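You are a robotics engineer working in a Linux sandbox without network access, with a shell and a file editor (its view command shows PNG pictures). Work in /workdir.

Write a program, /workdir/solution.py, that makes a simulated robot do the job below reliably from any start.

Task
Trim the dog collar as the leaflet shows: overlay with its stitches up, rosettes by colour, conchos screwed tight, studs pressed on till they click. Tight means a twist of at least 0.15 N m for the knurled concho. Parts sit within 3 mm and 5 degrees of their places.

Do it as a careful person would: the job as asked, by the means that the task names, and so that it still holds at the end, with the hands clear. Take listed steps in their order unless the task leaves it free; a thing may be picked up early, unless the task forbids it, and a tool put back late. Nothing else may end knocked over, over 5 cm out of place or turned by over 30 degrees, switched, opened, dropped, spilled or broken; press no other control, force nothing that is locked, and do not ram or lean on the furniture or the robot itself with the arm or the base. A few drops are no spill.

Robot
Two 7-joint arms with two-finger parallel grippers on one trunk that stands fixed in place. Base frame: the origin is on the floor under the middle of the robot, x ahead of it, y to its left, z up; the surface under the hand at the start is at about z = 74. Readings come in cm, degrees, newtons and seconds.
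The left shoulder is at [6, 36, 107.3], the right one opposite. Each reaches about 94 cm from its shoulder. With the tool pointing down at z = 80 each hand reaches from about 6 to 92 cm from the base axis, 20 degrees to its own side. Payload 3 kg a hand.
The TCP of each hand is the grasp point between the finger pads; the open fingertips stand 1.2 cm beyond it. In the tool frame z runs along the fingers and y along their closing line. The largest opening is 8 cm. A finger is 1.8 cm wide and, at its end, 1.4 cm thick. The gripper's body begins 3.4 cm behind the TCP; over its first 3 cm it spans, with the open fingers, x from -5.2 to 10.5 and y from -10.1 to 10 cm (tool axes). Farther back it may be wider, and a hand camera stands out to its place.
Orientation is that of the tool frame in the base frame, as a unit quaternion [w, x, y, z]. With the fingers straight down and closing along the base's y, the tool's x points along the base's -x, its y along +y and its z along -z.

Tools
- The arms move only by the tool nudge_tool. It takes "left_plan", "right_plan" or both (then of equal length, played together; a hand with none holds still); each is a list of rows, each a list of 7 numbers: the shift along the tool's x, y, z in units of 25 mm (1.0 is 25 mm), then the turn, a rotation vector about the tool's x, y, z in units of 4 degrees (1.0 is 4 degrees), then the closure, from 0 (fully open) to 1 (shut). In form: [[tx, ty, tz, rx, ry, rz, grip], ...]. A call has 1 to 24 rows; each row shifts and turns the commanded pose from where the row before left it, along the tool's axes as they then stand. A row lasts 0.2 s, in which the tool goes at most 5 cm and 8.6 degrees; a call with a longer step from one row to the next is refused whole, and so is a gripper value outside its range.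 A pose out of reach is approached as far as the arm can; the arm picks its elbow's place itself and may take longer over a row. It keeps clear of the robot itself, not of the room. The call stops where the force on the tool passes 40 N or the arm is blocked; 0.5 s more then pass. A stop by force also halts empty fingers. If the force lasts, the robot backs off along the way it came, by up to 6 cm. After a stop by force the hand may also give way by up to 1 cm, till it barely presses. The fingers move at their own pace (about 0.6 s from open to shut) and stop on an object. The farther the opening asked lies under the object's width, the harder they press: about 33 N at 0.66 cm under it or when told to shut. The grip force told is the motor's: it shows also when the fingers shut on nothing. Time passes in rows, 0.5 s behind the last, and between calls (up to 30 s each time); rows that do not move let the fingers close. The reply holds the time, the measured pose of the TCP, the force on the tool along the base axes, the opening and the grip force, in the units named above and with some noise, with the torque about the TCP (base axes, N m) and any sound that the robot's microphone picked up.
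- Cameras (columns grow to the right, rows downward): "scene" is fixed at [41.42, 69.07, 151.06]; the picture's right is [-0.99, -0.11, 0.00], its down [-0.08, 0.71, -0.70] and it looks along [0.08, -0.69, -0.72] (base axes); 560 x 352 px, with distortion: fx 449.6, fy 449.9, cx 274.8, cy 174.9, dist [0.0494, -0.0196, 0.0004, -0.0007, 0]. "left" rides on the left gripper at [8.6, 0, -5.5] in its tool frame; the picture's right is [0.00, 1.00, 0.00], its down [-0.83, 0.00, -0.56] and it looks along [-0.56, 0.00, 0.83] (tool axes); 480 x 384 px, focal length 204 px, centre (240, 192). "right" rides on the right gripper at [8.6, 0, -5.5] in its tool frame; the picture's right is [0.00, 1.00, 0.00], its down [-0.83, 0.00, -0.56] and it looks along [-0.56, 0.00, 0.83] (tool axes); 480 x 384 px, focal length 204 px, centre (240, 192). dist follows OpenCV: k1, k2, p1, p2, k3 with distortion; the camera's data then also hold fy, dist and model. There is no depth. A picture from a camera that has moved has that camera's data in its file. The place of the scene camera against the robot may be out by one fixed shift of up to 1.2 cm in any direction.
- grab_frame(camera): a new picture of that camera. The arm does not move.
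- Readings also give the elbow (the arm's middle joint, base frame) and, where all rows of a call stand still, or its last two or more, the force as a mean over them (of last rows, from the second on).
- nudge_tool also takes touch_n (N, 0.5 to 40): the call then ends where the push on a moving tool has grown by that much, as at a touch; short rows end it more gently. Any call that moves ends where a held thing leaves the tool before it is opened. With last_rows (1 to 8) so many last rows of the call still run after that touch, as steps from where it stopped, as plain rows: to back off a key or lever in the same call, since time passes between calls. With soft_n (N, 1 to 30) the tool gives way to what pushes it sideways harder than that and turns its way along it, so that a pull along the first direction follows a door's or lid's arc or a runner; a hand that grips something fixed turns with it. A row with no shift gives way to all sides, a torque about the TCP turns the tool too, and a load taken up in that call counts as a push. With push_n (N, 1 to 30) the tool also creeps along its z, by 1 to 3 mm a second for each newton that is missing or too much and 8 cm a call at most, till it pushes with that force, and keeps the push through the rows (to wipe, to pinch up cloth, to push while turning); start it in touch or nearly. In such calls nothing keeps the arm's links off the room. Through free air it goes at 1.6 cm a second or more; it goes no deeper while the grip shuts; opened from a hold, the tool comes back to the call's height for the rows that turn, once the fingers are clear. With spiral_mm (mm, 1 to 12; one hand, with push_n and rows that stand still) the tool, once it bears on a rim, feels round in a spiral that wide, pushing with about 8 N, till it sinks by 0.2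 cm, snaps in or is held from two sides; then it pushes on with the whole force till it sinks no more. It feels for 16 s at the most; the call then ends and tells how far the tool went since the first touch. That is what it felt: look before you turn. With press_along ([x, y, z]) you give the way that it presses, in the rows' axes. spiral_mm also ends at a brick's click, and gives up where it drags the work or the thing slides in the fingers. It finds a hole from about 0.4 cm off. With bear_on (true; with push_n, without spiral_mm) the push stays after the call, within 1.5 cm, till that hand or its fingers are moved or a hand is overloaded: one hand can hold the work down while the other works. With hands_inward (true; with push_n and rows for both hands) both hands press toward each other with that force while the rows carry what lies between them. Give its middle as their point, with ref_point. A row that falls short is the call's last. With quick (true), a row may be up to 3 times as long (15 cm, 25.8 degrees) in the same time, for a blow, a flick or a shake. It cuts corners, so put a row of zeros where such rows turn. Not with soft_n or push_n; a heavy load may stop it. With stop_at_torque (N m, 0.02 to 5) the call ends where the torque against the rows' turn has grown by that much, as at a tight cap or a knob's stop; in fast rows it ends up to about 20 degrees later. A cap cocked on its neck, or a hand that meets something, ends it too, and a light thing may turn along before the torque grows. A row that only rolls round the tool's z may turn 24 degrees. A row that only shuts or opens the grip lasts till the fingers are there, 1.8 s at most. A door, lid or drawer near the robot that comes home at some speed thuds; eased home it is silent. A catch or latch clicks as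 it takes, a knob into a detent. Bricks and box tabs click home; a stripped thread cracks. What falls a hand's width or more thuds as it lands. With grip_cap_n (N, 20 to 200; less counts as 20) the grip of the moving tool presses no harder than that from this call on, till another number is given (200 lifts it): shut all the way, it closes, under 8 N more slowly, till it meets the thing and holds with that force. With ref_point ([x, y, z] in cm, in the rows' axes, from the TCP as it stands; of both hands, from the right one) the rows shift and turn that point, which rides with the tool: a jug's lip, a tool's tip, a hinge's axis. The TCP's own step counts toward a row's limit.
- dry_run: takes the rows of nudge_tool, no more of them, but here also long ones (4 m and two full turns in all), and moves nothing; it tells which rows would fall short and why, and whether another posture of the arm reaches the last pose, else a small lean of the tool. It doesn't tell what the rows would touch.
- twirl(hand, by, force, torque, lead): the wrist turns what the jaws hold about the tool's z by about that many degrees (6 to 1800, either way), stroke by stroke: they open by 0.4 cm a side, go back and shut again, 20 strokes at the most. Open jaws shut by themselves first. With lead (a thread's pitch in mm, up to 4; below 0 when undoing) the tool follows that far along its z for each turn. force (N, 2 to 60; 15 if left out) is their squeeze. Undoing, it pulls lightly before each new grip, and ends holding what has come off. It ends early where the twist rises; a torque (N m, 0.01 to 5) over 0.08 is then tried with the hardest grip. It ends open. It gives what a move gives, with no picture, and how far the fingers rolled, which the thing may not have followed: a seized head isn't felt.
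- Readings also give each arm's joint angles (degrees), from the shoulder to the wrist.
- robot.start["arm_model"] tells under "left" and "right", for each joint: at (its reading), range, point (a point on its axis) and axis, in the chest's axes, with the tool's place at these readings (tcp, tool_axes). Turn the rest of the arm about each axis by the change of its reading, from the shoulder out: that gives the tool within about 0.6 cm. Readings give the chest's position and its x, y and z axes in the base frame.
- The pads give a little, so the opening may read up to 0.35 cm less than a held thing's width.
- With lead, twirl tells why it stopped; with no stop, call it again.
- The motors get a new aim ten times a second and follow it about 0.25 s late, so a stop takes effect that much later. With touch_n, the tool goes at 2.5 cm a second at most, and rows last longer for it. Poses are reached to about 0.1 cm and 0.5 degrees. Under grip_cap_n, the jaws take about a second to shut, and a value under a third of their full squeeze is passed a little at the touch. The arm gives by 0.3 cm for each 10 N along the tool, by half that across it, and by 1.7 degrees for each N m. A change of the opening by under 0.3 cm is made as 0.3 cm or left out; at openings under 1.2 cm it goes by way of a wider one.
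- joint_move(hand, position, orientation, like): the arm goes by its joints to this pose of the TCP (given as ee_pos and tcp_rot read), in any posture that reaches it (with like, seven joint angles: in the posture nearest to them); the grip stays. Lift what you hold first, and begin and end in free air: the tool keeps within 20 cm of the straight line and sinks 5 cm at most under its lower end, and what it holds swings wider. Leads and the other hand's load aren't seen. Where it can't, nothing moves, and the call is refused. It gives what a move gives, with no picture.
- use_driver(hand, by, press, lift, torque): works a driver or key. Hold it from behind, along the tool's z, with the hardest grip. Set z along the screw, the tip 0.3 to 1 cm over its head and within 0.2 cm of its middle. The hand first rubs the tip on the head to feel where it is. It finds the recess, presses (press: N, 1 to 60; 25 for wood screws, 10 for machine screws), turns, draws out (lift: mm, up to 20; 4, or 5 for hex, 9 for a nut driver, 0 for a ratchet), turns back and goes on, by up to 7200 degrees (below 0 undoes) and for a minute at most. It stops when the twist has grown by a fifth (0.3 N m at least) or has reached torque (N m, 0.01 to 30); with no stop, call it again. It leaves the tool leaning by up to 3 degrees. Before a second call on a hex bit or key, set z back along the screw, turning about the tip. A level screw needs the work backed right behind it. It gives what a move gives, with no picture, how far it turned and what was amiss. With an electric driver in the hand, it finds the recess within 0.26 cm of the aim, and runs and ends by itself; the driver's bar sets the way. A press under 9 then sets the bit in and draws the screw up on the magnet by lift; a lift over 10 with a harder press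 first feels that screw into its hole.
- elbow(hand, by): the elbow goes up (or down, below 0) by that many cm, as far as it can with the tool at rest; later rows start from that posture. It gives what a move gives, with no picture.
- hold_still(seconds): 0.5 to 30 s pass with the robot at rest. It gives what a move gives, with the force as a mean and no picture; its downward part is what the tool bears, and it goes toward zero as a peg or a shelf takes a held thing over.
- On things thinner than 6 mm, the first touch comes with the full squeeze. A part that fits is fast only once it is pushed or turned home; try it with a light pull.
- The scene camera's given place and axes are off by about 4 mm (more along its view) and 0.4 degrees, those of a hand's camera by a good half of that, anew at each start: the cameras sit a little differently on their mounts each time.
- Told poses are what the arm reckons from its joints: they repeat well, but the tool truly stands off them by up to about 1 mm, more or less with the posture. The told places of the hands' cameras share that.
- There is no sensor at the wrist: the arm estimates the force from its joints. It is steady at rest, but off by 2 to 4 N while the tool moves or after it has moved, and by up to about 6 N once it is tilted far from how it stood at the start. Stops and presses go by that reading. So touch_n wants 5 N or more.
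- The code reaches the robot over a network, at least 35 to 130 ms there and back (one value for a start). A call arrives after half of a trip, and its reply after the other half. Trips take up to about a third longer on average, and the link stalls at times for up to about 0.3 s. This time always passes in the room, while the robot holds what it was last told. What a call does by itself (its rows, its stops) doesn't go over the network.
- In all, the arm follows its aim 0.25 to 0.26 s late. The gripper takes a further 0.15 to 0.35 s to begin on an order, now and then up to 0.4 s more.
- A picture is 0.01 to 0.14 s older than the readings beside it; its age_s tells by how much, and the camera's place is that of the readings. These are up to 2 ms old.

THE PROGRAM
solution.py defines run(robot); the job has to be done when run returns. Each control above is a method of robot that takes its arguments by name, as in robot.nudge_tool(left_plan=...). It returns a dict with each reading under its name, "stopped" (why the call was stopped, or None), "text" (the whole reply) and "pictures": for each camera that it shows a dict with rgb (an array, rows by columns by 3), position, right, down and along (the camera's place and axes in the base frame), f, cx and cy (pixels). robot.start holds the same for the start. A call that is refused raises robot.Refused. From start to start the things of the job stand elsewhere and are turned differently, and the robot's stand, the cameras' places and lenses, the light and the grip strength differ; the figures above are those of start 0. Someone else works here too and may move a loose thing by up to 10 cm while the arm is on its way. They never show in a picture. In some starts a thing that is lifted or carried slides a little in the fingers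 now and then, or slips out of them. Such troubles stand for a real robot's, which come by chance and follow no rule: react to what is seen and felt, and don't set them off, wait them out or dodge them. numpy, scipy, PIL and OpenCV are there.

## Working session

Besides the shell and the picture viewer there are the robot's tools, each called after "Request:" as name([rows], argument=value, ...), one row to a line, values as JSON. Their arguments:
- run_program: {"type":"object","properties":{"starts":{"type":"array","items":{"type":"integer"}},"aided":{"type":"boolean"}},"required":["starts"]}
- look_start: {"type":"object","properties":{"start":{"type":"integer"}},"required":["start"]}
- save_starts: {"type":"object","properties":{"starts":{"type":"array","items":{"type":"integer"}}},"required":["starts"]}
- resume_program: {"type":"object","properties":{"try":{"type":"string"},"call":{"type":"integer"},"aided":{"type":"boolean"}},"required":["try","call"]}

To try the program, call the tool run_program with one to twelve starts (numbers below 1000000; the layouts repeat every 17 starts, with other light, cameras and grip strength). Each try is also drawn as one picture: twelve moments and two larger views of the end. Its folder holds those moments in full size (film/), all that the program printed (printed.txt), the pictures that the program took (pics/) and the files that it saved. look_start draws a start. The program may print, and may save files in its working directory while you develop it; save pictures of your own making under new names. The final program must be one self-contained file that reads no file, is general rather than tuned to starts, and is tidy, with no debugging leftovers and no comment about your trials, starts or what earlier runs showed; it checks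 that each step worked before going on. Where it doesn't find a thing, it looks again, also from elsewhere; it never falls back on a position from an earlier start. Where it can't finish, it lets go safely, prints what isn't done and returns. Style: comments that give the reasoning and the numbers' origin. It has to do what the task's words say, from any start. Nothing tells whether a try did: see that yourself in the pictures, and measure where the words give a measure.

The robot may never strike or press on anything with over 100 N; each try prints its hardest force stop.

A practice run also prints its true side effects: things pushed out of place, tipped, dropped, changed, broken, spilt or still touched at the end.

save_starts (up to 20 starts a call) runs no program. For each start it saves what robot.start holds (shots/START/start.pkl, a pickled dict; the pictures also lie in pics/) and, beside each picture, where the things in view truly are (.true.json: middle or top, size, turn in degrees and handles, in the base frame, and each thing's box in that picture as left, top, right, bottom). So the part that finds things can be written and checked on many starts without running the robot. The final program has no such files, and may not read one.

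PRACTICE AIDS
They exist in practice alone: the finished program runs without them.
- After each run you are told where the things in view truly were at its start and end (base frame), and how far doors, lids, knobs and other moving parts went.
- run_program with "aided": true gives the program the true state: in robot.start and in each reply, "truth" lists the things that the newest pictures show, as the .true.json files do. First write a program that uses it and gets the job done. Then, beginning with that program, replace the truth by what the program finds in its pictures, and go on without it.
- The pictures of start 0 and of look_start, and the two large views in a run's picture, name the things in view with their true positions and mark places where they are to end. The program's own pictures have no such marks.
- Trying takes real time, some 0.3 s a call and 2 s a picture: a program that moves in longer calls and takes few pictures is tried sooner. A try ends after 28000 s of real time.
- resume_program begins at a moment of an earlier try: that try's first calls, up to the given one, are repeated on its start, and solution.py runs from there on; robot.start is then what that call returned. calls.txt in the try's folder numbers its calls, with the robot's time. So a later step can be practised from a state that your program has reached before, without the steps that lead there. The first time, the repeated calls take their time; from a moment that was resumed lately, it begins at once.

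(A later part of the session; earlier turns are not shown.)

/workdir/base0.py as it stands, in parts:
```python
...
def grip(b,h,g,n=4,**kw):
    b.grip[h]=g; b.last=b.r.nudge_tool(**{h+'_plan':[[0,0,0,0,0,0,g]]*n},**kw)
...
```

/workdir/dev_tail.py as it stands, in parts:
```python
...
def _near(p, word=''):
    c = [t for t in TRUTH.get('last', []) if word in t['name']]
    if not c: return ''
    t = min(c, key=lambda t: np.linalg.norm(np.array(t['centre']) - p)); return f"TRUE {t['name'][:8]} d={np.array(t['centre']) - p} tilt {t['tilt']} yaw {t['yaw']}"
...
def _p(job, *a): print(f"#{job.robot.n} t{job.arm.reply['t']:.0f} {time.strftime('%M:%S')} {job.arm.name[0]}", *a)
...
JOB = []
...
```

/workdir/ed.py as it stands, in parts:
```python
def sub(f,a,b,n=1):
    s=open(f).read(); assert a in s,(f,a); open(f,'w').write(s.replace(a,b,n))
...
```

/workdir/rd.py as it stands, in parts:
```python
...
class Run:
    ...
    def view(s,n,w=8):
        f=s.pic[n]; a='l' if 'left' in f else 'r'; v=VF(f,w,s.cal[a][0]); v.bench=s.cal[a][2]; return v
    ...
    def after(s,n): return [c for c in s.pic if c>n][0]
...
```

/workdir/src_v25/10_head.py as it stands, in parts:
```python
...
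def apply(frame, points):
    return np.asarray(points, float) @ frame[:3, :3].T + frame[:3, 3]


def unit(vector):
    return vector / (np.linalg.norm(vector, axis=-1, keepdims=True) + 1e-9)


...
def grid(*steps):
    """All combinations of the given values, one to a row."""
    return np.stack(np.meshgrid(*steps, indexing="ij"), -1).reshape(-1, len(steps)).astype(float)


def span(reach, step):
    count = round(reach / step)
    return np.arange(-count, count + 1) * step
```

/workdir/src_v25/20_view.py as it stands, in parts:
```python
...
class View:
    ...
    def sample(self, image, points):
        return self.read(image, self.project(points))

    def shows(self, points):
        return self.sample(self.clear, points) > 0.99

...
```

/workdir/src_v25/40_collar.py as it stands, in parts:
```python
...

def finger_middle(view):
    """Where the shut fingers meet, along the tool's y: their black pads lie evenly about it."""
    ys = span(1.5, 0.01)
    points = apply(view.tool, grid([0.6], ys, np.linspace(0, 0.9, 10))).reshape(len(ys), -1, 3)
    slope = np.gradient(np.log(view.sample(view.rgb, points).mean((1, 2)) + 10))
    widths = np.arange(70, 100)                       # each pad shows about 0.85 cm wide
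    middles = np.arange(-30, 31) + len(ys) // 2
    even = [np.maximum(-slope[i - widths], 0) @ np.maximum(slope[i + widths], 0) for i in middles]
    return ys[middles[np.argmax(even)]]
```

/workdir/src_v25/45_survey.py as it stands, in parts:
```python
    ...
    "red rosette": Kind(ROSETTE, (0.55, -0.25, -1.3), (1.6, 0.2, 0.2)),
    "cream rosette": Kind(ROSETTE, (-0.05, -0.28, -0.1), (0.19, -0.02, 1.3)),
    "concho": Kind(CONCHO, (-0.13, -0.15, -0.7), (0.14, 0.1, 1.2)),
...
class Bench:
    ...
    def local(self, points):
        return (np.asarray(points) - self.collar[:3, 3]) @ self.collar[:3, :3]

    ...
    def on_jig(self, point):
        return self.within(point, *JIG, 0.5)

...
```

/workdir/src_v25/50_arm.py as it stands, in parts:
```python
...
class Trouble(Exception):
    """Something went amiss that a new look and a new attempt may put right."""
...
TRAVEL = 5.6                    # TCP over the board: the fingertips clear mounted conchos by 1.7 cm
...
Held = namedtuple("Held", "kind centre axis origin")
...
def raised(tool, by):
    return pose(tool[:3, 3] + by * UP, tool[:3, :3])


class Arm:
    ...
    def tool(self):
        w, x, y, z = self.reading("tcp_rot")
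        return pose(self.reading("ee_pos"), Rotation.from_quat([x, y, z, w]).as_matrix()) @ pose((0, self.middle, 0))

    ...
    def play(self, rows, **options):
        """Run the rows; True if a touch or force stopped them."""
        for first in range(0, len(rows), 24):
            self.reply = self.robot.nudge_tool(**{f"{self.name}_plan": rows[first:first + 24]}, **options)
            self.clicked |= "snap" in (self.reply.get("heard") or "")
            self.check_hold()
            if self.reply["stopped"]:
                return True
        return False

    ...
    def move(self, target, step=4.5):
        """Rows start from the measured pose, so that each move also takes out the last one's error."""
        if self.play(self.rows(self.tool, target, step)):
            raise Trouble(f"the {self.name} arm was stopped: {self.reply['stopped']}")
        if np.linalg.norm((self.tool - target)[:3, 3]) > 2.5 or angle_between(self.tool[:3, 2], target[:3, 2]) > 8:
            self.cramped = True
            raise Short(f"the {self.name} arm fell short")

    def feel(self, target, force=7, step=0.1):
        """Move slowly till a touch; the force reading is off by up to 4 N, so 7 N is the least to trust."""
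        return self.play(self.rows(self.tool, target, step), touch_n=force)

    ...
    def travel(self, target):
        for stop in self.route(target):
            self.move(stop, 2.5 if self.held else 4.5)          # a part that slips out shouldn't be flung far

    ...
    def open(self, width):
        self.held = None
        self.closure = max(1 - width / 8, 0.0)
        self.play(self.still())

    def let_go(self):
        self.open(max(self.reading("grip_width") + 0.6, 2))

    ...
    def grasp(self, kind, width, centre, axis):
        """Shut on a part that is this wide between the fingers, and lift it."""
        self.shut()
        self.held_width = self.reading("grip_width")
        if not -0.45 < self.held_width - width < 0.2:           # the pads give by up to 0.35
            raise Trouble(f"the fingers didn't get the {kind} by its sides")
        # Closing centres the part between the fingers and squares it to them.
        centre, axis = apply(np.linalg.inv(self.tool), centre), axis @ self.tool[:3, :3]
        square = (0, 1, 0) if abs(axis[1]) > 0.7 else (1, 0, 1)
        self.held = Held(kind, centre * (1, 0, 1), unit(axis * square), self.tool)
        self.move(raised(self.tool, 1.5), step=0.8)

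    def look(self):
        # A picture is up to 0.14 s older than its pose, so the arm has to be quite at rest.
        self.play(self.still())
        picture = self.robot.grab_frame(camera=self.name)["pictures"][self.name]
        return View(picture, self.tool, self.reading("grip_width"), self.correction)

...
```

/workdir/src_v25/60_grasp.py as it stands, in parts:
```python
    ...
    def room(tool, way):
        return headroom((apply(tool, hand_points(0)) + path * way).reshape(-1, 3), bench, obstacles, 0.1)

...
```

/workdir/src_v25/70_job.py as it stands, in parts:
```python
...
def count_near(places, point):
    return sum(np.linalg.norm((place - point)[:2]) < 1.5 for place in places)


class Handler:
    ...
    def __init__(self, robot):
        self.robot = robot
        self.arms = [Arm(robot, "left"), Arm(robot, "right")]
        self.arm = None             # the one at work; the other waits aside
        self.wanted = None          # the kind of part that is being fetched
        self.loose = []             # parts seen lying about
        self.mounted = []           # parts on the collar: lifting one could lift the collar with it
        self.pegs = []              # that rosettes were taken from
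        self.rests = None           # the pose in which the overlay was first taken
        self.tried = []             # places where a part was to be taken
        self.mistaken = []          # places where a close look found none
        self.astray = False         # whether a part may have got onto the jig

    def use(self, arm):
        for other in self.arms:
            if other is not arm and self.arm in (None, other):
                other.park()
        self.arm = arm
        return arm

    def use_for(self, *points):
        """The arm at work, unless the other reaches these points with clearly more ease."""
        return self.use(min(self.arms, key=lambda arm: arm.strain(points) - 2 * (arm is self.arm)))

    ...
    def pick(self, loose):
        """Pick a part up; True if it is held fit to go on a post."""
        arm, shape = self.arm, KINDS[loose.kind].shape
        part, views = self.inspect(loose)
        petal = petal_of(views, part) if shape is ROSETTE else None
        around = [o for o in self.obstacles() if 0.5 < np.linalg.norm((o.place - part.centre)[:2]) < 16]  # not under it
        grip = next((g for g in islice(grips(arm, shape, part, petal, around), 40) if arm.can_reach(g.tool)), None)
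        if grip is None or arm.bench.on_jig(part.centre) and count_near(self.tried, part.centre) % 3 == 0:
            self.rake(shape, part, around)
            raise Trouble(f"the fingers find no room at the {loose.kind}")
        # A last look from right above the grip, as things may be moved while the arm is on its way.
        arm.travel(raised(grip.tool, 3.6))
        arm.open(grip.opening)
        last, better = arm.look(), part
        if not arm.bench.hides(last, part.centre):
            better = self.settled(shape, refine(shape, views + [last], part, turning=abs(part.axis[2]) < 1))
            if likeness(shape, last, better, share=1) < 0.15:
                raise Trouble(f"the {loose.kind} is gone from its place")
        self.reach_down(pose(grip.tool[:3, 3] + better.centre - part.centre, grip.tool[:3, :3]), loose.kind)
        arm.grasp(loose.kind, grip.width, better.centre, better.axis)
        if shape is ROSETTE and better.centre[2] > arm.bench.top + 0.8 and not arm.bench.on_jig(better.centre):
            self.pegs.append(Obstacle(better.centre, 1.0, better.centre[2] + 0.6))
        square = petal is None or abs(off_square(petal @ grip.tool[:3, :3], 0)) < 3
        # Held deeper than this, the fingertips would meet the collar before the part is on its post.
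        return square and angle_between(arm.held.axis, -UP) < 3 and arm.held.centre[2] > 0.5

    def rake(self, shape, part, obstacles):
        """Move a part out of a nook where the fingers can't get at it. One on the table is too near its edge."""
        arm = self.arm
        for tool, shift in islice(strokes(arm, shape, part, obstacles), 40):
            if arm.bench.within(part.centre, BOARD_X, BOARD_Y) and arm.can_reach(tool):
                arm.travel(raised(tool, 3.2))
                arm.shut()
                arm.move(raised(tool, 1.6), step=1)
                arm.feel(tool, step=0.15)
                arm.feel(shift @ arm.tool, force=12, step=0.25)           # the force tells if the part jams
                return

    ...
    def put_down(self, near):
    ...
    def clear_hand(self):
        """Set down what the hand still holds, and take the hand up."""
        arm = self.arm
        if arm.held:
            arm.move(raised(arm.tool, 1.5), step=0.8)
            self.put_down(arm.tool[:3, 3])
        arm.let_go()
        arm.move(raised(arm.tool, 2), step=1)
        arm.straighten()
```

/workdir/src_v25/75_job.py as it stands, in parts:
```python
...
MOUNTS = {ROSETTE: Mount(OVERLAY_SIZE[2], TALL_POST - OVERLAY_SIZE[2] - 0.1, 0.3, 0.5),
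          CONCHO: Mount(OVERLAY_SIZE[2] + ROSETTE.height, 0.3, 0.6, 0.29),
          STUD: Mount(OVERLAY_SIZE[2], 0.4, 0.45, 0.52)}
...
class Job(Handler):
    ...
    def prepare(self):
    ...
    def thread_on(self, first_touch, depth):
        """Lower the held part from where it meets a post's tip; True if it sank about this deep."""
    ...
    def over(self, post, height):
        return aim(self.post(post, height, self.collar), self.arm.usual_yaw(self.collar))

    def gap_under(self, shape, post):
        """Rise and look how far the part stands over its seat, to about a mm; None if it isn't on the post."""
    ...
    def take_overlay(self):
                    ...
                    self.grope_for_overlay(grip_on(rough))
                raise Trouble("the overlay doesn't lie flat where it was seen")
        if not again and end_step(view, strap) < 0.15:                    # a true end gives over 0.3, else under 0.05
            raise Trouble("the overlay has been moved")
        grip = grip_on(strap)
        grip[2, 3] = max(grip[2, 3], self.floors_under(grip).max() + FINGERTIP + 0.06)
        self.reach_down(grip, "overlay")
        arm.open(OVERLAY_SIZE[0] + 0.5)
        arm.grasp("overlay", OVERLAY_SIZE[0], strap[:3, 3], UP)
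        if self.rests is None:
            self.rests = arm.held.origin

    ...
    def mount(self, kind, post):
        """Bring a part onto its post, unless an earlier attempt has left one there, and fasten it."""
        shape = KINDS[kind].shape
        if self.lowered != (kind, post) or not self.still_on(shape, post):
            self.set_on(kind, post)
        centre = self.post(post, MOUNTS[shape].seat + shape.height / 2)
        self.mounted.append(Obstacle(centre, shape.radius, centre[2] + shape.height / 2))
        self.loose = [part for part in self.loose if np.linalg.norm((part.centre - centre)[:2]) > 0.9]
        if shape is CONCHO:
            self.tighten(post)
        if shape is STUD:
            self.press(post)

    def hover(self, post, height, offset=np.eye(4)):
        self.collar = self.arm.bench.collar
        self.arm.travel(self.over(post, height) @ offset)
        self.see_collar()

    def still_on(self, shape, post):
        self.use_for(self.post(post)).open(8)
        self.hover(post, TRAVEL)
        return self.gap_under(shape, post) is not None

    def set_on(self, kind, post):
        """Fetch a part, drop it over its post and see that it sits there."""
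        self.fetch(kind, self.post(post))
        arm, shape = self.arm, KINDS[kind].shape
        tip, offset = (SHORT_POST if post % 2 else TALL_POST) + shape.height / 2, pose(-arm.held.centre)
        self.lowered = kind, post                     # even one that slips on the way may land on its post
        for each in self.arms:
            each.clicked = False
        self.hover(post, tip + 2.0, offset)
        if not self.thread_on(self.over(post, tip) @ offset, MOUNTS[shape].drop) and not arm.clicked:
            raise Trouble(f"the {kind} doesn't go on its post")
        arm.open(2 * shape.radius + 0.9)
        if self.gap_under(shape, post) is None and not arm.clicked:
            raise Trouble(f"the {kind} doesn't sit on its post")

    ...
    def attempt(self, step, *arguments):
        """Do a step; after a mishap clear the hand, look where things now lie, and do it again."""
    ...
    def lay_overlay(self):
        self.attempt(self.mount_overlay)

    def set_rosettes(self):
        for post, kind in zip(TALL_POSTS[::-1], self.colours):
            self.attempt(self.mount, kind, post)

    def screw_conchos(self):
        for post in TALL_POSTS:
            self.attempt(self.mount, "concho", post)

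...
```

```bash
cd /workdir && cat > /tmp/fix.py <<'EOF'
from ed import sub
sub('src/40_collar.py', '''def finger_middle(view):''', '''def collar_follows(before, after, collar, centre):
    """Whether the collar round a held part kept its place in the pictures of a moving hand, and not in the room."""
    points = apply(collar, grid(span(1.9, 0.1), span(22, 0.05), [0]))
    beside = np.linalg.norm(np.cross(unit(points - before.eye), centre - before.eye), axis=1) > 2.2     # the part
    points = points[beside & (np.linalg.norm(points - centre, axis=1) < 7) & before.shows(points) & after.shows(points)]
    seen = before.sample(before.rgb, points)
    with_hand, with_room = (((view.sample(after.rgb, points) - seen) ** 2).sum() for view in (before, after))
    return with_hand < with_room


def finger_middle(view):''')

sub('src/50_arm.py', '''        """Shut on a part that is this wide between the fingers, and lift it."""''',
 '''        """Shut on a part that is this wide between the fingers."""''')
sub('src/50_arm.py', '''        self.held = Held(kind, centre * (1, 0, 1), unit(axis * square), self.tool)
        self.move(raised(self.tool, 1.5), step=0.8)
''', '''        self.held = Held(kind, centre * (1, 0, 1), unit(axis * square), self.tool)

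    def lift(self):
        """Gently up, till clear of posts and pegs."""
        self.move(raised(self.tool, 1.5), step=0.8)
''')

sub('src/70_job.py', '''        self.pegs = []              # that rosettes were taken from
''', '''        self.caught = []            # places where a part that seemed loose hung on a post
        self.pegs = []              # that rosettes were taken from
''')
sub('src/70_job.py', '''        arm.grasp(loose.kind, grip.width, better.centre, better.axis)
''', '''        arm.grasp(loose.kind, grip.width, better.centre, better.axis)
        if arm.bench.on_jig(better.centre) and self.hangs_on_post():
            arm.let_go()
            self.caught.append(better.centre)
            raise Trouble(f"the {loose.kind} is on a post already")
        arm.lift()
''')
sub('src/70_job.py', '''    def rake(self, shape, part, obstacles):''', '''    def hangs_on_post(self):
        """Whether the held part has caught on a post, as a concho does with its first thread.

        The collar is too light to feel. So lift by less than the rails' height, and set it back if it comes along.
        """
        arm, low = self.arm, self.arm.tool
        before = arm.look()
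        arm.move(raised(low, 0.35), step=0.2)
        if not collar_follows(before, arm.look(), arm.bench.collar, apply(low, arm.held.centre)):
            return False
        arm.feel(raised(low, -0.1))
        return True

    def rake(self, shape, part, obstacles):''')
sub('src/70_job.py', '''            arm.move(raised(arm.tool, 1.5), step=0.8)
            self.put_down(arm.tool[:3, 3])''', '''            arm.lift()
            self.put_down(arm.tool[:3, 3])''')

sub('src/75_job.py', '''        arm.move(raised(arm.tool, 1.5), step=0.8)
        for swing in (0, 45, -45): ''', '''        arm.lift()
        for swing in (0, 45, -45): ''')
sub('src/75_job.py', '''        arm.grasp("overlay", OVERLAY_SIZE[0], strap[:3, 3], UP)
''', '''        arm.grasp("overlay", OVERLAY_SIZE[0], strap[:3, 3], UP)
        arm.lift()
''')
sub('src/75_job.py', '''        if self.lowered != (kind, post) or not self.still_on(shape, post):
''', '''        if not self.already_on(kind, post):
''')
sub('src/75_job.py', '''    def still_on(self, shape, post):
        self.use_for(self.post(post)).open(8)
        self.hover(post, TRAVEL)
        return self.gap_under(shape, post) is not None
''', '''    def already_on(self, kind, post):
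        caught = kind == "concho" and count_near(self.caught, self.post(post))
        if not caught and self.lowered != (kind, post):
            return False
        self.use_for(self.post(post)).open(8)
        self.hover(post, TRAVEL)
        return caught or self.gap_under(KINDS[kind].shape, post) is not None
''')
sub('src/75_job.py', '''        if not self.thread_on(self.over(post, tip) @ offset, MOUNTS[shape].drop) and not arm.clicked:
            raise Trouble(f"the {kind} doesn't go on its post")
''', '''        sank = self.thread_on(self.over(post, tip) @ offset, MOUNTS[shape].drop)
        # A part that has slid in the fingers is on its post sooner than reckoned; the spiral then feels it held.
        if not (sank or arm.clicked or "held from two sides" in arm.reply["text"] or self.hangs_on_post()):
            raise Trouble(f"the {kind} doesn't go on its post")
''')
EOF
PYTHONPATH=. python3 /tmp/fix.py; awk 'length>120' src/*.py; grep -n "grasp(" src/*.py
cat > x_c.py <<'EOF'


# induced: parts that sit lower in the fingers than reckoned, a wrong aim, and a concho that isn't recognised
ST = Counter()
_cf = collar_follows
def collar_follows(before, after, collar, centre):
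    points = apply(collar, grid(span(1.9, 0.1), span(22, 0.05), [0]))
    beside = np.linalg.norm(np.cross(unit(points - before.eye), centre - before.eye), axis=1) > 2.2
    points = points[beside & (np.linalg.norm(points - centre, axis=1) < 7) & before.shows(points) & after.shows(points)]
    seen = before.sample(before.rgb, points)
    a, b = (np.sqrt(((view.sample(after.rgb, points) - seen) ** 2).mean()) for view in (before, after))
    r = _cf(before, after, collar, centre)
    _p(JOB[0], 'FOLLOWS', r, 'n', len(points), 'hand %.1f room %.1f' % (a, b), 'dz %.2f' % (after.eye - before.eye)[2], _near(centre), _near(centre, 'dog'))
    return r
_f0 = Job.fetch
def _f(self, kind, target):
    _f0(self, kind, target)
    arm = self.arm; post = int(round(arm.bench.local(target)[1] / POST_PITCH)); ST[kind, post] += 1
    if ST[kind, post] > 1: return
    d = {('concho', -4): (0, 0, -0.8), ('concho', -2): (0, 0, -0.3), ('concho', 0): (0.0, 0, -0.8), ('concho', 4): (0, 0, -0.8),
         ('cream rosette', 0): (0, 0, -0.6), ('stud', 5): (0, 0, -0.3), ('stud', 3): (0, 0, -0.9)}.get((kind, post))
    if d:
        print('INDUCE', kind, post, d)
        arm.held = arm.held._replace(centre=arm.held.centre + d)
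_g0 = Job.gap_under
def _g(self, shape, post):
    r = _g0(self, shape, post)
    if shape is CONCHO and post == 2 and not self.caught and ST['blind'] < 6:
        ST['blind'] += 1; print('BLIND'); return None
    return r
Job.gap_under = _g
Job.fetch = _f
_c0 = Job.choose
def _c(self, kind, target):
    if kind == 'concho' and ST['blind'] >= 2 and not self.caught:
        print('FORCED CHOICE', [(p.kind, self.arm.bench.local(p.centre).round(1), round(p.likeness, 2)) for p in self.loose if self.arm.bench.on_jig(p.centre)])
        return Loose('concho', self.post(2, 1.5), 1.0)
    return _c0(self, kind, target)
Job.choose = _c
def work(job):
    job.prepare(); job.lay_overlay(); job.set_rosettes(); job.screw_conchos()
    for post in (5, 3): job.attempt(job.mount, 'stud', post)
    job.arm.travel(job.arm.tool); job.use(job.arms[1])
EOF
./build.sh x_c.py
```

```text
src/50_arm.py:171:    def grasp(self, kind, width, centre, axis):
src/70_job.py:175:        arm.grasp(loose.kind, grip.width, better.centre, better.axis)
src/75_job.py:157:        arm.grasp("overlay", OVERLAY_SIZE[0], strap[:3, 3], UP)
src/75_job.py:177:        arm.grasp("overlay", OVERLAY_SIZE[0] - 0.1, arm.tool[:3, 3], UP)  # it is narrower for its lean
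```

Request:
run_program(starts=[3,6,9,13], aided=true)

```text
start 3: the program ran to its end; ended at 1500 s after 904 calls; force stops 0; side effects: none; picture: runs/032_start3/film.png
truly, at the start (base frame, cm): overlay strap middle [74.7, 6.5, 76.3], turned -90.0 degrees; teal leather rosette middle [69.0, 28.5, 76.4], turned -90.0 degrees; red leather rosette middle [69.0, -7.5, 76.4], turned -90.0 degrees; cream leather rosette middle [69.0, -15.5, 76.4], turned -90.0 degrees; red leather rosette middle [69.0, 20.5, 76.4], turned -90.0 degrees; teal leather rosette middle [69.0, 12.5, 76.4], turned -90.0 degrees; knurled concho middle [52.7, 34.9, 76.1], turned 119.0 degrees; knurled concho middle [52.4, 24.3, 76.1], turned -90.0 degrees; knurled concho middle [51.2, 11.7, 76.1], turned 78.0 degrees; knurled concho middle [46.4, 22.1, 76.1], turned -123.0 degrees; knurled concho middle [46.3, 16.4, 76.1], turned 72.0 degrees; brass stud middle [53.6, 1.7, 76.0], turned 80.0 degrees; brass stud middle [54.3, -8.5, 76.0], turned 168.0 degrees; brass stud middle [55.0, -11.5, 76.0], turned 90.0 degrees; brass stud middle [44.7, 0.0, 76.0], turned -176.0 degrees; brass stud middle [44.7, -3.6, 76.0], turned 100.0 degrees
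truly, at the end (base frame, cm): overlay strap middle [62.0, 6.5, 76.0], turned -90.0 degrees; teal leather rosette middle [62.1, -6.4, 76.4], turned -128.0 degrees; red leather rosette middle [62.0, 0.1, 76.4], turned -90.0 degrees; cream leather rosette middle [62.0, 6.4, 76.4], turned -90.0 degrees; red leather rosette middle [62.0, 12.9, 76.4], turned -90.0 degrees; teal leather rosette middle [62.0, 19.3, 76.4], turned -92.0 degrees; knurled concho middle [62.0, 19.3, 77.3], turned 102.0 degrees; knurled concho middle [62.0, 6.5, 77.3], turned -139.0 degrees; knurled concho middle [62.0, -6.3, 77.3], turned 69.0 degrees; knurled concho middle [62.0, 12.9, 77.3], turned -91.0 degrees; knurled concho middle [62.0, 0.1, 77.3], turned 57.0 degrees; brass stud middle [62.0, 22.5, 76.8], turned 70.0 degrees; brass stud middle [54.3, -8.5, 76.0], turned 168.0 degrees; brass stud middle [55.0, -11.5, 76.0], turned 90.0 degrees; brass stud middle [62.0, 16.1, 76.8], turned -153.0 degrees; brass stud middle [44.7, -3.6, 76.0], turned 100.0 degrees
1499.8

start 6: the program ran to its end; ended at 1555 s after 982 calls; force stops 0; side effects: none; picture: runs/032_start6/film.png
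truly, at the start (base frame, cm): overlay strap middle [64.7, -3.5, 76.3], turned -90.0 degrees; teal leather rosette middle [59.0, 18.5, 76.4], turned -90.0 degrees; red leather rosette middle [59.0, -17.5, 76.4], turned -90.0 degrees; cream leather rosette middle [59.0, -25.5, 76.4], turned -90.0 degrees; red leather rosette middle [59.0, 10.5, 76.4], turned -90.0 degrees; teal leather rosette middle [59.0, 2.5, 76.4], turned -90.0 degrees; knurled concho middle [44.3, 24.6, 76.1], turned 93.0 degrees; knurled concho middle [45.0, 12.5, 76.1], turned 90.0 degrees; knurled concho middle [44.6, 4.5, 76.1], turned 161.0 degrees; knurled concho middle [36.8, 15.6, 76.1], turned 36.0 degrees; knurled concho middle [35.8, 3.6, 76.1], turned 170.0 degrees; brass stud middle [46.6, -13.0, 76.0], turned 25.0 degrees; brass stud middle [46.7, -18.0, 76.0], turned -94.0 degrees; brass stud middle [45.0, -21.5, 76.0], turned 90.0 degrees; brass stud middle [35.9, -13.6, 76.0], turned -54.0 degrees; brass stud middle [34.3, -18.5, 76.0], turned 4.0 degrees
truly, at the end (base frame, cm): overlay strap middle [52.0, -3.6, 76.0], turned -90.0 degrees; teal leather rosette middle [52.1, -16.4, 76.4], turned -91.0 degrees; red leather rosette middle [52.0, -9.9, 76.4], turned -89.0 degrees; cream leather rosette middle [52.0, -3.5, 76.4], turned -90.0 degrees; red leather rosette middle [52.0, 2.9, 76.4], turned -89.0 degrees; teal leather rosette middle [52.0, 9.2, 76.4], turned -89.0 degrees; knurled concho middle [52.0, -3.5, 77.3], turned 80.0 degrees; knurled concho middle [52.0, 2.9, 77.3], turned 81.0 degrees; knurled concho middle [52.0, -16.3, 77.3], turned 149.0 degrees; knurled concho middle [52.0, 9.3, 77.3], turned 25.0 degrees; knurled concho middle [52.0, -9.9, 77.3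], turned 159.0 degrees; brass stud middle [52.0, 12.5, 76.8], turned 109.0 degrees; brass stud middle [52.0, 6.1, 76.8], turned -22.0 degrees; brass stud middle [45.0, -21.5, 76.0], turned 90.0 degrees; brass stud middle [35.9, -13.6, 76.0], turned -54.0 degrees; brass stud middle [34.3, -18.5, 76.0], turned 4.0 degrees
1554.5

start 9: the program ran to its end; ended at 1563 s after 932 calls; force stops 0; side effects: none; picture: runs/032_start9/film.png
truly, at the start (base frame, cm): overlay strap middle [74.7, 1.5, 76.3], turned -90.0 degrees; teal leather rosette middle [69.0, 23.5, 76.4], turned -90.0 degrees; red leather rosette middle [69.0, -12.5, 76.4], turned -90.0 degrees; cream leather rosette middle [69.0, -20.5, 76.4], turned -90.0 degrees; red leather rosette middle [69.0, 15.5, 76.4], turned -90.0 degrees; teal leather rosette middle [69.0, 7.5, 76.4], turned -90.0 degrees; knurled concho middle [56.1, 25.5, 76.1], turned 87.0 degrees; knurled concho middle [55.0, 17.5, 76.1], turned 90.0 degrees; knurled concho middle [55.0, 11.5, 76.1], turned 90.0 degrees; knurled concho middle [45.5, 20.1, 76.1], turned 53.0 degrees; knurled concho middle [49.2, 8.4, 76.1], turned -175.0 degrees; brass stud middle [56.5, -4.6, 76.0], turned 143.0 degrees; brass stud middle [57.2, -10.2, 76.0], turned -175.0 degrees; brass stud middle [55.0, -16.5, 76.0], turned 90.0 degrees; brass stud middle [49.9, -4.6, 76.0], turned -42.0 degrees; brass stud middle [49.8, -8.3, 76.0], turned 30.0 degrees
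truly, at the end (base frame, cm): overlay strap middle [62.0, 1.4, 76.0], turned -90.0 degrees; teal leather rosette middle [62.0, -11.4, 76.4], turned -89.0 degrees; red leather rosette middle [62.0, -5.0, 76.4], turned -90.0 degrees; cream leather rosette middle [62.0, 1.5, 76.4], turned -92.0 degrees; red leather rosette middle [62.0, 7.8, 76.4], turned -93.0 degrees; teal leather rosette middle [62.0, 14.2, 76.4], turned -95.0 degrees; knurled concho middle [62.0, 7.8, 77.3], turned 145.0 degrees; knurled concho middle [62.0, 1.4, 77.3], turned 79.0 degrees; knurled concho middle [62.0, -5.0, 77.3], turned 82.0 degrees; knurled concho middle [62.0, 14.2, 77.3], turned 43.0 degrees; knurled concho middle [62.0, -11.4, 77.3], turned 180.0 degrees; brass stud middle [62.0, 17.4, 76.8], turned -142.0 degrees; brass stud middle [57.2, -10.2, 76.0], turned -175.0 degrees; brass stud middle [55.0, -16.5, 76.0], turned 90.0 degrees; brass stud middle [62.0, 11.0, 76.8], turned -42.0 degrees; brass stud middle [49.8, -8.3, 76.0], turned 30.0 degrees
1563.0

start 13: the program ran to its end; ended at 1526 s after 919 calls; force stops 0; side effects: none; picture: runs/032_start13/film.png
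truly, at the start (base frame, cm): overlay strap middle [69.7, 1.5, 76.3], turned -90.0 degrees; teal leather rosette middle [64.0, 23.5, 76.4], turned -90.0 degrees; red leather rosette middle [64.0, -12.5, 76.4], turned -90.0 degrees; cream leather rosette middle [64.0, -20.5, 76.4], turned -90.0 degrees; red leather rosette middle [64.0, 15.5, 76.4], turned -90.0 degrees; teal leather rosette middle [64.0, 7.5, 76.4], turned -90.0 degrees; knurled concho middle [46.9, 32.2, 76.1], turned -41.0 degrees; knurled concho middle [50.8, 17.3, 76.1], turned -94.0 degrees; knurled concho middle [48.4, 9.9, 76.1], turned 89.0 degrees; knurled concho middle [42.1, 18.1, 76.1], turned 112.0 degrees; knurled concho middle [42.4, 11.0, 76.1], turned -160.0 degrees; brass stud middle [46.2, -9.6, 76.0], turned -24.0 degrees; brass stud middle [52.3, -13.4, 76.0], turned -46.0 degrees; brass stud middle [50.0, -16.5, 76.0], turned 90.0 degrees; brass stud middle [41.6, -5.9, 76.0], turned -114.0 degrees; brass stud middle [40.6, -13.2, 76.0], turned 167.0 degrees
truly, at the end (base frame, cm): overlay strap middle [57.0, 1.5, 76.0], turned -90.0 degrees; teal leather rosette middle [57.0, -11.3, 76.4], turned -90.0 degrees; red leather rosette middle [57.0, -4.8, 76.4], turned -89.0 degrees; cream leather rosette middle [57.0, 1.5, 76.4], turned -89.0 degrees; red leather rosette middle [57.0, 7.9, 76.4], turned -90.0 degrees; teal leather rosette middle [57.0, 14.4, 76.4], turned -90.0 degrees; knurled concho middle [57.0, 14.3, 77.3], turned -53.0 degrees; knurled concho middle [57.0, -4.9, 77.3], turned -39.0 degrees; knurled concho middle [57.0, 7.9, 77.3], turned 76.0 degrees; knurled concho middle [57.0, 1.5, 77.3], turned 100.0 degrees; knurled concho middle [57.0, -11.3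, 77.3], turned -172.0 degrees; brass stud middle [57.0, 11.1, 76.8], turned -23.0 degrees; brass stud middle [52.3, -13.4, 76.0], turned -46.0 degrees; brass stud middle [50.0, -16.5, 76.0], turned 90.0 degrees; brass stud middle [57.0, 17.5, 76.8], turned -114.0 degrees; brass stud middle [40.6, -13.2, 76.0], turned 167.0 degrees
1526.3
```

```bash
cd /workdir; for s in 3 6 9 13; do echo == $s; grep -E "INDUCE|FOLLOWS|Once more|BLIND|FORCED|first touch|ALL DONE|Trace|thread False" runs/032_start$s/log.txt | sed -E 's/the commanded pose is now the measured one//; s/stopped in row . \((left|right) hand\)://; s/nudge_tool//; s/it sank and bears again, or is held from two sides/SANK/; s/the (left|right) tool went since the first touch://' | cut -c1-210; done
```

```text
== 3
   #140  t169 [61.93, 19.3, 77.24] F [-0.4, 0.5, 1.4] w 3.46 [' [-0.07, 0.03, -0.91]', ' SANK; ']
INDUCE cream rosette 0 (0, 0, -0.6)
   #217  t251 [61.93, 6.77, 77.1] F [-0.2, -1.8, 0.8] w 3.46 [' [-0.05, 0.2, 0.0]', ' SANK; ']
#217 t251 30:59 r thread False sunk 0.55 of 0.95 col [-0.02 -0.07  0.01] TRUE cream le d=[ 0.12 -0.16 -0.5 ] tilt 1 yaw -90.0
   #255  t287 [61.94, 0.23, 77.24] F [0.5, 0.2, 0.6] w 3.46 [' [-0.06, -0.06, -0.93]', ' SANK; ']
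INDUCE concho -4 (0, 0, -0.8)
#331 t364 34:09 l thread False sunk -0.46 of 0.30 col [0.01 0.11 0.03] TRUE knurled  d=[-0.04 -0.03 -0.75] tilt 1 yaw 77.0
#336 t366 34:23 l FOLLOWS True n 4798 hand 5.5 room 14.4 dz 0.24 TRUE knurled  d=[ 0.1   0.07 -0.55] tilt 0 yaw 76.0 
INDUCE concho -2 (0, 0, -0.3)
   #405  t550 [61.94, 0.13, 78.4] F [-0.4, 0.7, 1.7] w 2.15 [' [0.0, -0.06, 0.0]', ' SANK; ']
#405 t550 42:23 l thread False sunk -0.10 of 0.30 col [-0.04  0.09  0.04] TRUE knurled  d=[-0.04 -0.02 -0.25] tilt 0 yaw 68.0
INDUCE concho 0 (0.0, 0, -0.8)
#472 t725 49:28 l thread False sunk -0.42 of 0.30 col [-0.03  0.04  0.04] TRUE knurled  d=[-0.01 -0.02 -0.8 ] tilt 0 yaw -90.0
#477 t728 49:37 l FOLLOWS True n 4775 hand 10.5 room 21.5 dz 0.19 TRUE knurled  d=[ 0.   -0.03 -0.53] tilt 0 yaw -90.0 
Once more: the concho slipped out of the fingers.
BLIND
BLIND
Once more: the concho doesn't sit on its post.
BLIND
FORCED CHOICE []
#627 t993 58:22 l FOLLOWS True n 4439 hand 8.0 room 18.5 dz 0.28 TRUE knurled  d=[0.04 0.03 0.17] tilt 0 yaw -82.0 
Once more: the concho is on a post already.
INDUCE concho 4 (0, 0, -0.8)
#700 t1180 05:25 l thread False sunk -0.45 of 0.30 col [ 0.01 -0.03  0.04] TRUE knurled  d=[-0.02  0.13 -0.83] tilt 1 yaw 114.0
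#705 t1183 05:37 l FOLLOWS True n 4797 hand 8.3 room 25.7 dz 0.27 TRUE knurled  d=[-0.03  0.15 -0.57] tilt 0 yaw 114.0 
INDUCE stud 5 (0, 0, -0.3)
   #774  t1368 [61.88, 22.41, 77.73] F [1.9, 0.0, 1.2] w 1.12 [' [-0.18, 0.11, -0.34]', ' SANK; ']
#774 t1368 13:07 l thread False sunk 0.07 of 0.40 col [ 0.01 -0.07 -0.02] TRUE brass st d=[-0.02  0.03 -0.3 ] tilt 0 yaw 72.0
INDUCE stud 3 (0, 0, -0.9)
#819 t1411 14:12 l thread False sunk -0.42 of 0.40 col [ 0.02 -0.07  0.04] TRUE brass st d=[-0.01  0.03 -0.81] tilt 0 yaw -147.0
#824 t1414 14:22 l FOLLOWS False n 4495 hand 36.5 room 16.6 dz 0.29 TRUE brass st d=[-0.    0.06 -0.59] tilt 0 yaw -147.0 
Once more: the stud doesn't go on its post.
ALL DONE
== 6
INDUCE cream rosette 0 (0, 0, -0.6)
   #212  t237 [51.97, -3.39, 77.29] F [-1.3, 0.2, 7.1] w 3.47 [' [-0.05, -0.04, 0.0]']
#212 t237 32:02 r thread False sunk 0.49 of 0.95 col [-0.03  0.    0.  ] TRUE cream le d=[ 0.   -0.1  -0.61] tilt 1 yaw -90.0
#217 t240 32:24 r FOLLOWS False n 4066 hand 10.0 room 9.7 dz 0.02 TRUE cream le d=[-0.08 -0.21 -0.57] tilt 0 yaw -90.0 
Once more: the cream rosette doesn't go on its post.
INDUCE concho -4 (0, 0, -0.8)
#393 t412 36:53 l thread False sunk -0.49 of 0.30 col [-0.    0.    0.02] TRUE knurled  d=[ 0.11 -0.01 -0.79] tilt 0 yaw 158.0
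#398 t415 37:08 l FOLLOWS True n 4781 hand 9.6 room 31.3 dz 0.21 TRUE knurled  d=[ 0.07 -0.   -0.62] tilt 0 yaw 158.0 
INDUCE concho -2 (0, 0, -0.3)
   #467  t595 [51.97, -9.81, 78.26] F [-0.1, 0.7, 0.6] w 2.16 [' [-0.05, 0.14, 0.0]', ' SANK; ']
#467 t595 44:26 l thread False sunk -0.03 of 0.30 col [-0.01  0.01 -0.03] TRUE knurled  d=[ 0.06  0.06 -0.37] tilt 0 yaw 169.0
INDUCE concho 0 (0.0, 0, -0.8)
#534 t768 51:17 l thread False sunk -0.49 of 0.30 col [0.03 0.07 0.01] TRUE knurled  d=[ 0.09 -0.01 -0.84] tilt 0 yaw 93.0
#539 t771 51:26 l FOLLOWS False n 4781 hand 35.2 room 18.1 dz 0.32 TRUE knurled  d=[ 0.09  0.12 -0.51] tilt 0 yaw 93.0 
Once more: the concho doesn't go on its post.
BLIND
Once more: the concho doesn't sit on its post.
BLIND
FORCED CHOICE []
#705 t1044 00:48 l FOLLOWS True n 4428 hand 9.8 room 25.8 dz 0.21 TRUE knurled  d=[0.04 0.08 0.15] tilt 0 yaw 90.0 
Once more: the concho is on a post already.
INDUCE concho 4 (0, 0, -0.8)
#780 t1240 07:34 r thread False sunk -0.48 of 0.30 col [-0.03 -0.09  0.01] TRUE knurled  d=[ 0.03 -0.13 -0.79] tilt 0 yaw 36.0
#785 t1242 07:45 r FOLLOWS True n 4868 hand 7.7 room 13.7 dz 0.23 TRUE knurled  d=[ 0.07 -0.15 -0.59] tilt 0 yaw 35.0 
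INDUCE stud 5 (0, 0, -0.3)
   #854  t1428 [51.98, 12.41, 77.74] F [0.9, 0.3, 1.5] w 1.1 [' [-0.04, -0.1, 0.02]', ' SANK; ']
#854 t1428 14:42 r thread False sunk 0.11 of 0.40 col [-0.02 -0.11  0.01] TRUE brass st d=[ 0.06  0.1  -0.27] tilt 1 yaw 106.0
INDUCE stud 3 (0, 0, -0.9)
#899 t1472 15:47 r thread False sunk -0.46 of 0.40 col [-0.04 -0.06  0.04] TRUE brass st d=[-0.01 -0.05 -0.86] tilt 0 yaw -20.0
#904 t1474 15:55 r FOLLOWS False n 4571 hand 19.5 room 10.0 dz 0.33 TRUE brass st d=[-0.02 -0.01 -0.64] tilt 0 yaw -21.0 
Once more: the stud doesn't go on its post.
ALL DONE
== 9
   #177  t207 [61.85, 7.88, 77.27] F [0.5, 0.6, -1.0] w 3.47 [' [-0.14, 0.12, 0.01]', ' SANK; ']
INDUCE cream rosette 0 (0, 0, -0.6)
   #217  t256 [61.94, 1.37, 77.32] F [0.2, 2.5, 1.0] w 3.47 [' [-0.07, -0.24, 0.0]', ' SANK; ']
#217 t256 31:44 r thread False sunk 0.41 of 0.95 col [-0.05  0.01  0.01] TRUE cream le d=[ 0.03 -0.05 -0.61] tilt 1 yaw -91.0
INDUCE concho -4 (0, 0, -0.8)
#332 t376 34:53 r thread False sunk -0.51 of 0.30 col [-0.   -0.04  0.  ] TRUE knurled  d=[ 0.03 -0.13 -0.83] tilt 0 yaw -175.0
#337 t379 35:05 r FOLLOWS True n 4839 hand 7.3 room 16.9 dz 0.26 TRUE knurled  d=[ 0.01 -0.14 -0.57] tilt 0 yaw -175.0 
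INDUCE concho -2 (0, 0, -0.3)
   #406  t576 [61.93, -4.7, 78.29] F [2.5, -6.3, 7.0] w 2.3 [' [-0.08, 0.01, -0.03]']
#406 t576 43:13 r thread False sunk 0.02 of 0.30 col [ 0.03  0.02 -0.01] TRUE knurled  d=[ 0.04 -0.1  -0.29] tilt 1 yaw 90.0
#411 t579 43:25 r FOLLOWS True n 4563 hand 3.8 room 4.1 dz 0.01 TRUE knurled  d=[-0.01 -0.07 -0.24] tilt 0 yaw 91.0 
INDUCE concho 0 (0.0, 0, -0.8)
#481 t765 50:21 l thread False sunk -0.44 of 0.30 col [-0.03  0.05  0.02] TRUE knurled  d=[ 0.11  0.13 -0.75] tilt 0 yaw 90.0
#486 t768 50:30 l FOLLOWS False n 4798 hand 33.4 room 16.2 dz 0.31 TRUE knurled  d=[ 0.12  0.13 -0.43] tilt 0 yaw 90.0 
Once more: the concho doesn't go on its post.
   #611  t1016 [61.88, 7.94, 78.2] F [-0.5, 0.0, -0.6] w 2.16 [' [-0.11, 0.12, -0.25]', ' SANK; ']
BLIND
Once more: the concho doesn't sit on its post.
BLIND
FORCED CHOICE []
#653 t1055 00:24 l FOLLOWS True n 4443 hand 16.7 room 26.7 dz 0.20 TRUE knurled  d=[0.11 0.09 0.17] tilt 0 yaw 159.0 
Once more: the concho is on a post already.
INDUCE concho 4 (0, 0, -0.8)
#726 t1242 07:09 l thread False sunk -0.48 of 0.30 col [-0.02 -0.11 -0.02] TRUE knurled  d=[ 0.03  0.13 -0.72] tilt 1 yaw 53.0
#731 t1245 07:19 l FOLLOWS True n 4798 hand 9.2 room 30.6 dz 0.20 TRUE knurled  d=[ 0.06  0.1  -0.54] tilt 0 yaw 56.0 
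INDUCE stud 5 (0, 0, -0.3)
   #800  t1430 [61.84, 17.45, 77.68] F [0.2, 0.7, -0.7] w 1.17 [' [-0.08, 0.05, 0.02]', ' SANK; ']
#800 t1430 14:32 l thread False sunk 0.11 of 0.40 col [-0.08 -0.11 -0.  ] TRUE brass st d=[ 0.07 -0.03 -0.27] tilt 0 yaw -141.0
INDUCE stud 3 (0, 0, -0.9)
#845 t1473 15:35 l thread False sunk -0.55 of 0.40 col [-0.05 -0.08  0.01] TRUE brass st d=[ 0.06  0.06 -0.97] tilt 0 yaw -42.0
#850 t1475 15:43 l FOLLOWS False n 4551 hand 46.3 room 14.2 dz 0.35 TRUE brass st d=[ 0.1   0.04 -0.58] tilt 0 yaw -42.0 
Once more: the stud doesn't go on its post.
ALL DONE
== 13
INDUCE cream rosette 0 (0, 0, -0.6)
   #216  t247 [56.94, 1.28, 77.11] F [0.2, -0.7, -0.9] w 3.48 [' [-0.1, -0.11, 0.01]', ' SANK; ']
#216 t247 30:44 r thread False sunk 0.57 of 0.95 col [-0.02 -0.04  0.03] TRUE cream le d=[ 0.06  0.12 -0.51] tilt 0 yaw -90.0
   #254  t284 [56.94, -5.02, 77.22] F [0.8, -0.7, -1.0] w 3.48 [' [-0.12, 0.01, -0.94]', ' SANK; ']
INDUCE concho -4 (0, 0, -0.8)
#330 t364 34:03 l thread False sunk -0.47 of 0.30 col [-0.03  0.11  0.02] TRUE knurled  d=[-0.04 -0.18 -0.77] tilt 0 yaw -160.0
#335 t366 34:18 l FOLLOWS True n 4829 hand 13.3 room 30.7 dz 0.23 TRUE knurled  d=[ 0.07 -0.12 -0.52] tilt 0 yaw -159.0 
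INDUCE concho -2 (0, 0, -0.3)
   #404  t554 [56.96, -4.64, 78.15] F [0.6, 0.5, 1.8] w 2.17 [' [-0.08, -0.01, -0.01]', ' SANK; ']
#404 t554 42:15 l thread False sunk 0.02 of 0.30 col [-0.03  0.08 -0.03] TRUE knurled  d=[ 0.03 -0.12 -0.24] tilt 1 yaw -32.0
INDUCE concho 0 (0.0, 0, -0.8)
#471 t731 49:34 l thread False sunk -0.49 of 0.30 col [-0.05  0.06 -0.01] TRUE knurled  d=[ 0.01 -0.17 -0.71] tilt 0 yaw 112.0
#476 t734 49:45 l FOLLOWS False n 4818 hand 43.2 room 14.5 dz 0.31 TRUE knurled  d=[ 0.05 -0.13 -0.42] tilt 0 yaw 112.0 
Once more: the concho doesn't go on its post.
BLIND
Once more: the concho doesn't sit on its post.
BLIND
FORCED CHOICE []
#642 t1012 58:58 l FOLLOWS True n 4454 hand 12.8 room 30.6 dz 0.25 TRUE knurled  d=[ 0.04 -0.18  0.21] tilt 0 yaw 87.0 
Once more: the concho is on a post already.
INDUCE concho 4 (0, 0, -0.8)
#715 t1202 05:35 l thread False sunk -0.46 of 0.30 col [-0.05 -0.09  0.01] TRUE knurled  d=[-0.01 -0.2  -0.72] tilt 0 yaw -41.0
#720 t1205 05:47 l FOLLOWS True n 4817 hand 11.6 room 41.6 dz 0.23 TRUE knurled  d=[ 0.03 -0.15 -0.52] tilt 0 yaw -40.0 
INDUCE stud 5 (0, 0, -0.3)
   #789  t1392 [56.86, 17.82, 77.72] F [2.3, -0.2, 1.4] w 1.12 [' [-0.09, 0.08, 0.02]', ' SANK; ']
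#789 t1392 12:48 l thread False sunk 0.11 of 0.40 col [-0.04 -0.01  0.01] TRUE brass st d=[ 0.   -0.23 -0.31] tilt 0 yaw -114.0
INDUCE stud 3 (0, 0, -0.9)
#834 t1436 14:02 l thread False sunk -0.49 of 0.40 col [-0.02  0.02  0.04] TRUE brass st d=[ 0.08 -0.18 -0.89] tilt 0 yaw -24.0
#839 t1438 14:13 l FOLLOWS False n 4562 hand 41.7 room 24.8 dz 0.29 TRUE brass st d=[ 0.   -0.22 -0.62] tilt 1 yaw -24.0 
Once more: the stud doesn't go on its post.
ALL DONE
```

```bash
cd /workdir && grep -n -E "^#(2[5-9][0-9]|3[0-8][0-9]) |   #3[0-8][0-9] " runs/032_start3/log.txt | cut -c1-260; grep -A8 "#477" runs/032_start3/log.txt | cut -c1-300
```

```text
28:#255 t287 32:11 r thread True sunk 1.06 of 0.95 col [-0.05  0.05 -0.  ] TRUE red leat d=[ 0.14  0.07 -0.  ] tilt 0 yaw -90.0
29:#262 t292 32:20 r sat -2 0.0 [0.77] TRUE red leat d=[ 0.08 -0.04  0.05] tilt 0 yaw -90.0
30:#274 t306 32:38 l inspect teal rosette [69.03 28.55 76.41] tilt 0 hd 0 [0.95 0.98 0.94] TRUE teal lea d=[-0.03 -0.05 -0.  ] tilt 0 yaw -90.0
31:#284 t317 32:50 l pick [0.01 0.   0.9 ] [ 0.  0. -1.] yaw -90 pitch 0 w 3.46 45.3 j56 [-16.6, 33.9]
32:#294 t330 33:12 l thread True sunk 1.03 of 0.95 col [-0.04  0.12  0.04] TRUE teal lea d=[-0.02 -0.01 -0.03] tilt 1 yaw -128.0
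33:#301 t336 33:21 l sat -4 0.06 [0.71] TRUE teal lea d=[-0.02  0.04  0.03] tilt 0 yaw -128.0
34:#311 t343 33:32 l inspect concho [51.22 11.69 76.07] tilt 0 hd 0 [0.71 0.39 0.4 ] TRUE knurled  d=[-0.02  0.01  0.03] tilt 0 yaw 78.0
35:#321 t353 33:45 l pick [-0.03  0.    0.73] [ 0.  0. -1.] yaw -90 pitch 0 w 2.24 45.4 j56 [-21.8, 20.2]
37:#331 t364 34:09 l thread False sunk -0.46 of 0.30 col [0.01 0.11 0.03] TRUE knurled  d=[-0.04 -0.03 -0.75] tilt 1 yaw 77.0
38:#336 t366 34:23 l FOLLOWS True n 4798 hand 5.5 room 14.4 dz 0.24 TRUE knurled  d=[ 0.1   0.07 -0.55] tilt 0 yaw 76.0 
39:#343 t372 34:39 l sat -4 0.40 [0.85] TRUE knurled  d=[-0.02  0.14  0.38] tilt 0 yaw 75.0
40:   #351 twirl t409 [61.93, -6.26, 78.0] F [1.9, 0.3, 1.2] w 3.6 ['fingers rolled: 450.0', 'strokes: 4', 450.0]
41:   #357 twirl t447 [61.93, -6.3, 78.07] F [0.3, 1.4, 3.0] w 3.5 ['fingers rolled: 450.0', 'strokes: 4', 450.0]
42:   #363 twirl t485 [61.88, -6.27, 78.04] F [-1.1, 1.6, 2.3] w 3.46 ['fingers rolled: 450.0', 'strokes: 4', 450.0]
43:   #369 twirl t509 [61.94, -6.2, 78.26] F [-0.9, -1.5, 1.2] w 3.46 ['fingers rolled: 102.0', 'strokes: 3', 'stopped: the twist at the wrist rose to the torque asked for', 102.0]
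44:#375 t515 41:11 l sat -4 0.10 [0.78] TRUE knurled  d=[-0.02  0.14  0.08] tilt 0 yaw 69.0
45:#384 t522 41:20 l inspect concho [46.32 16.4  76.07] tilt 0 hd 0 [0.63 0.61 0.32] TRUE knurled  d=[-0.02 -0.    0.03] tilt 0 yaw 72.0
#477 t728 49:37 l FOLLOWS True n 4775 hand 10.5 room 21.5 dz 0.19 TRUE knurled  d=[ 0.   -0.03 -0.53] tilt 0 yaw -90.0 
#484 t733 49:48 l sat 0 0.32 [0.55] TRUE knurled  d=[-0.03  0.14  0.38] tilt 0 yaw -90.0
   #492 twirl t771 [61.87, 6.58, 78.22] F [-1.2, -0.8, 1.4] w 3.63 ['fingers rolled: 450.0', 'strokes: 4', 450.0]
   #498 twirl t809 [61.9, 6.52, 78.05] F [-0.4, 0.1, 1.2] w 3.63 ['fingers rolled: 450.0', 'strokes: 4', 450.0]
   #504 twirl t848 [61.85, 6.58, 78.02] F [0.5, -0.7, 1.8] w 3.63 ['fingers rolled: 450.0', 'strokes: 4', 450.0]
   #510 twirl t884 [61.95, 6.53, 78.31] F [-0.9, -1.0, 1.7] w 3.7 ['fingers rolled: 212.0', 'strokes: 4', 'stopped: the twist at the wrist rose to the torque asked for', 212.0]
#516 t888 55:49 l sat 0 0.02 [0.68] TRUE knurled  d=[-0.03  0.04  0.08] tilt 0 yaw -139.0
#525 t895 56:01 l inspect concho [46.41 22.08 76.07] tilt 0 hd 0 [0.82 0.54 0.54] TRUE knurled  d=[-0.01  0.02  0.03] tilt 0 yaw -123.0
#535 t906 56:15 l pick [0.03 0.   0.68] [ 0. -0. -1.] yaw -90 pitch 0 w 2.24 45.2 j56 [-24.8, 11.9]
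```

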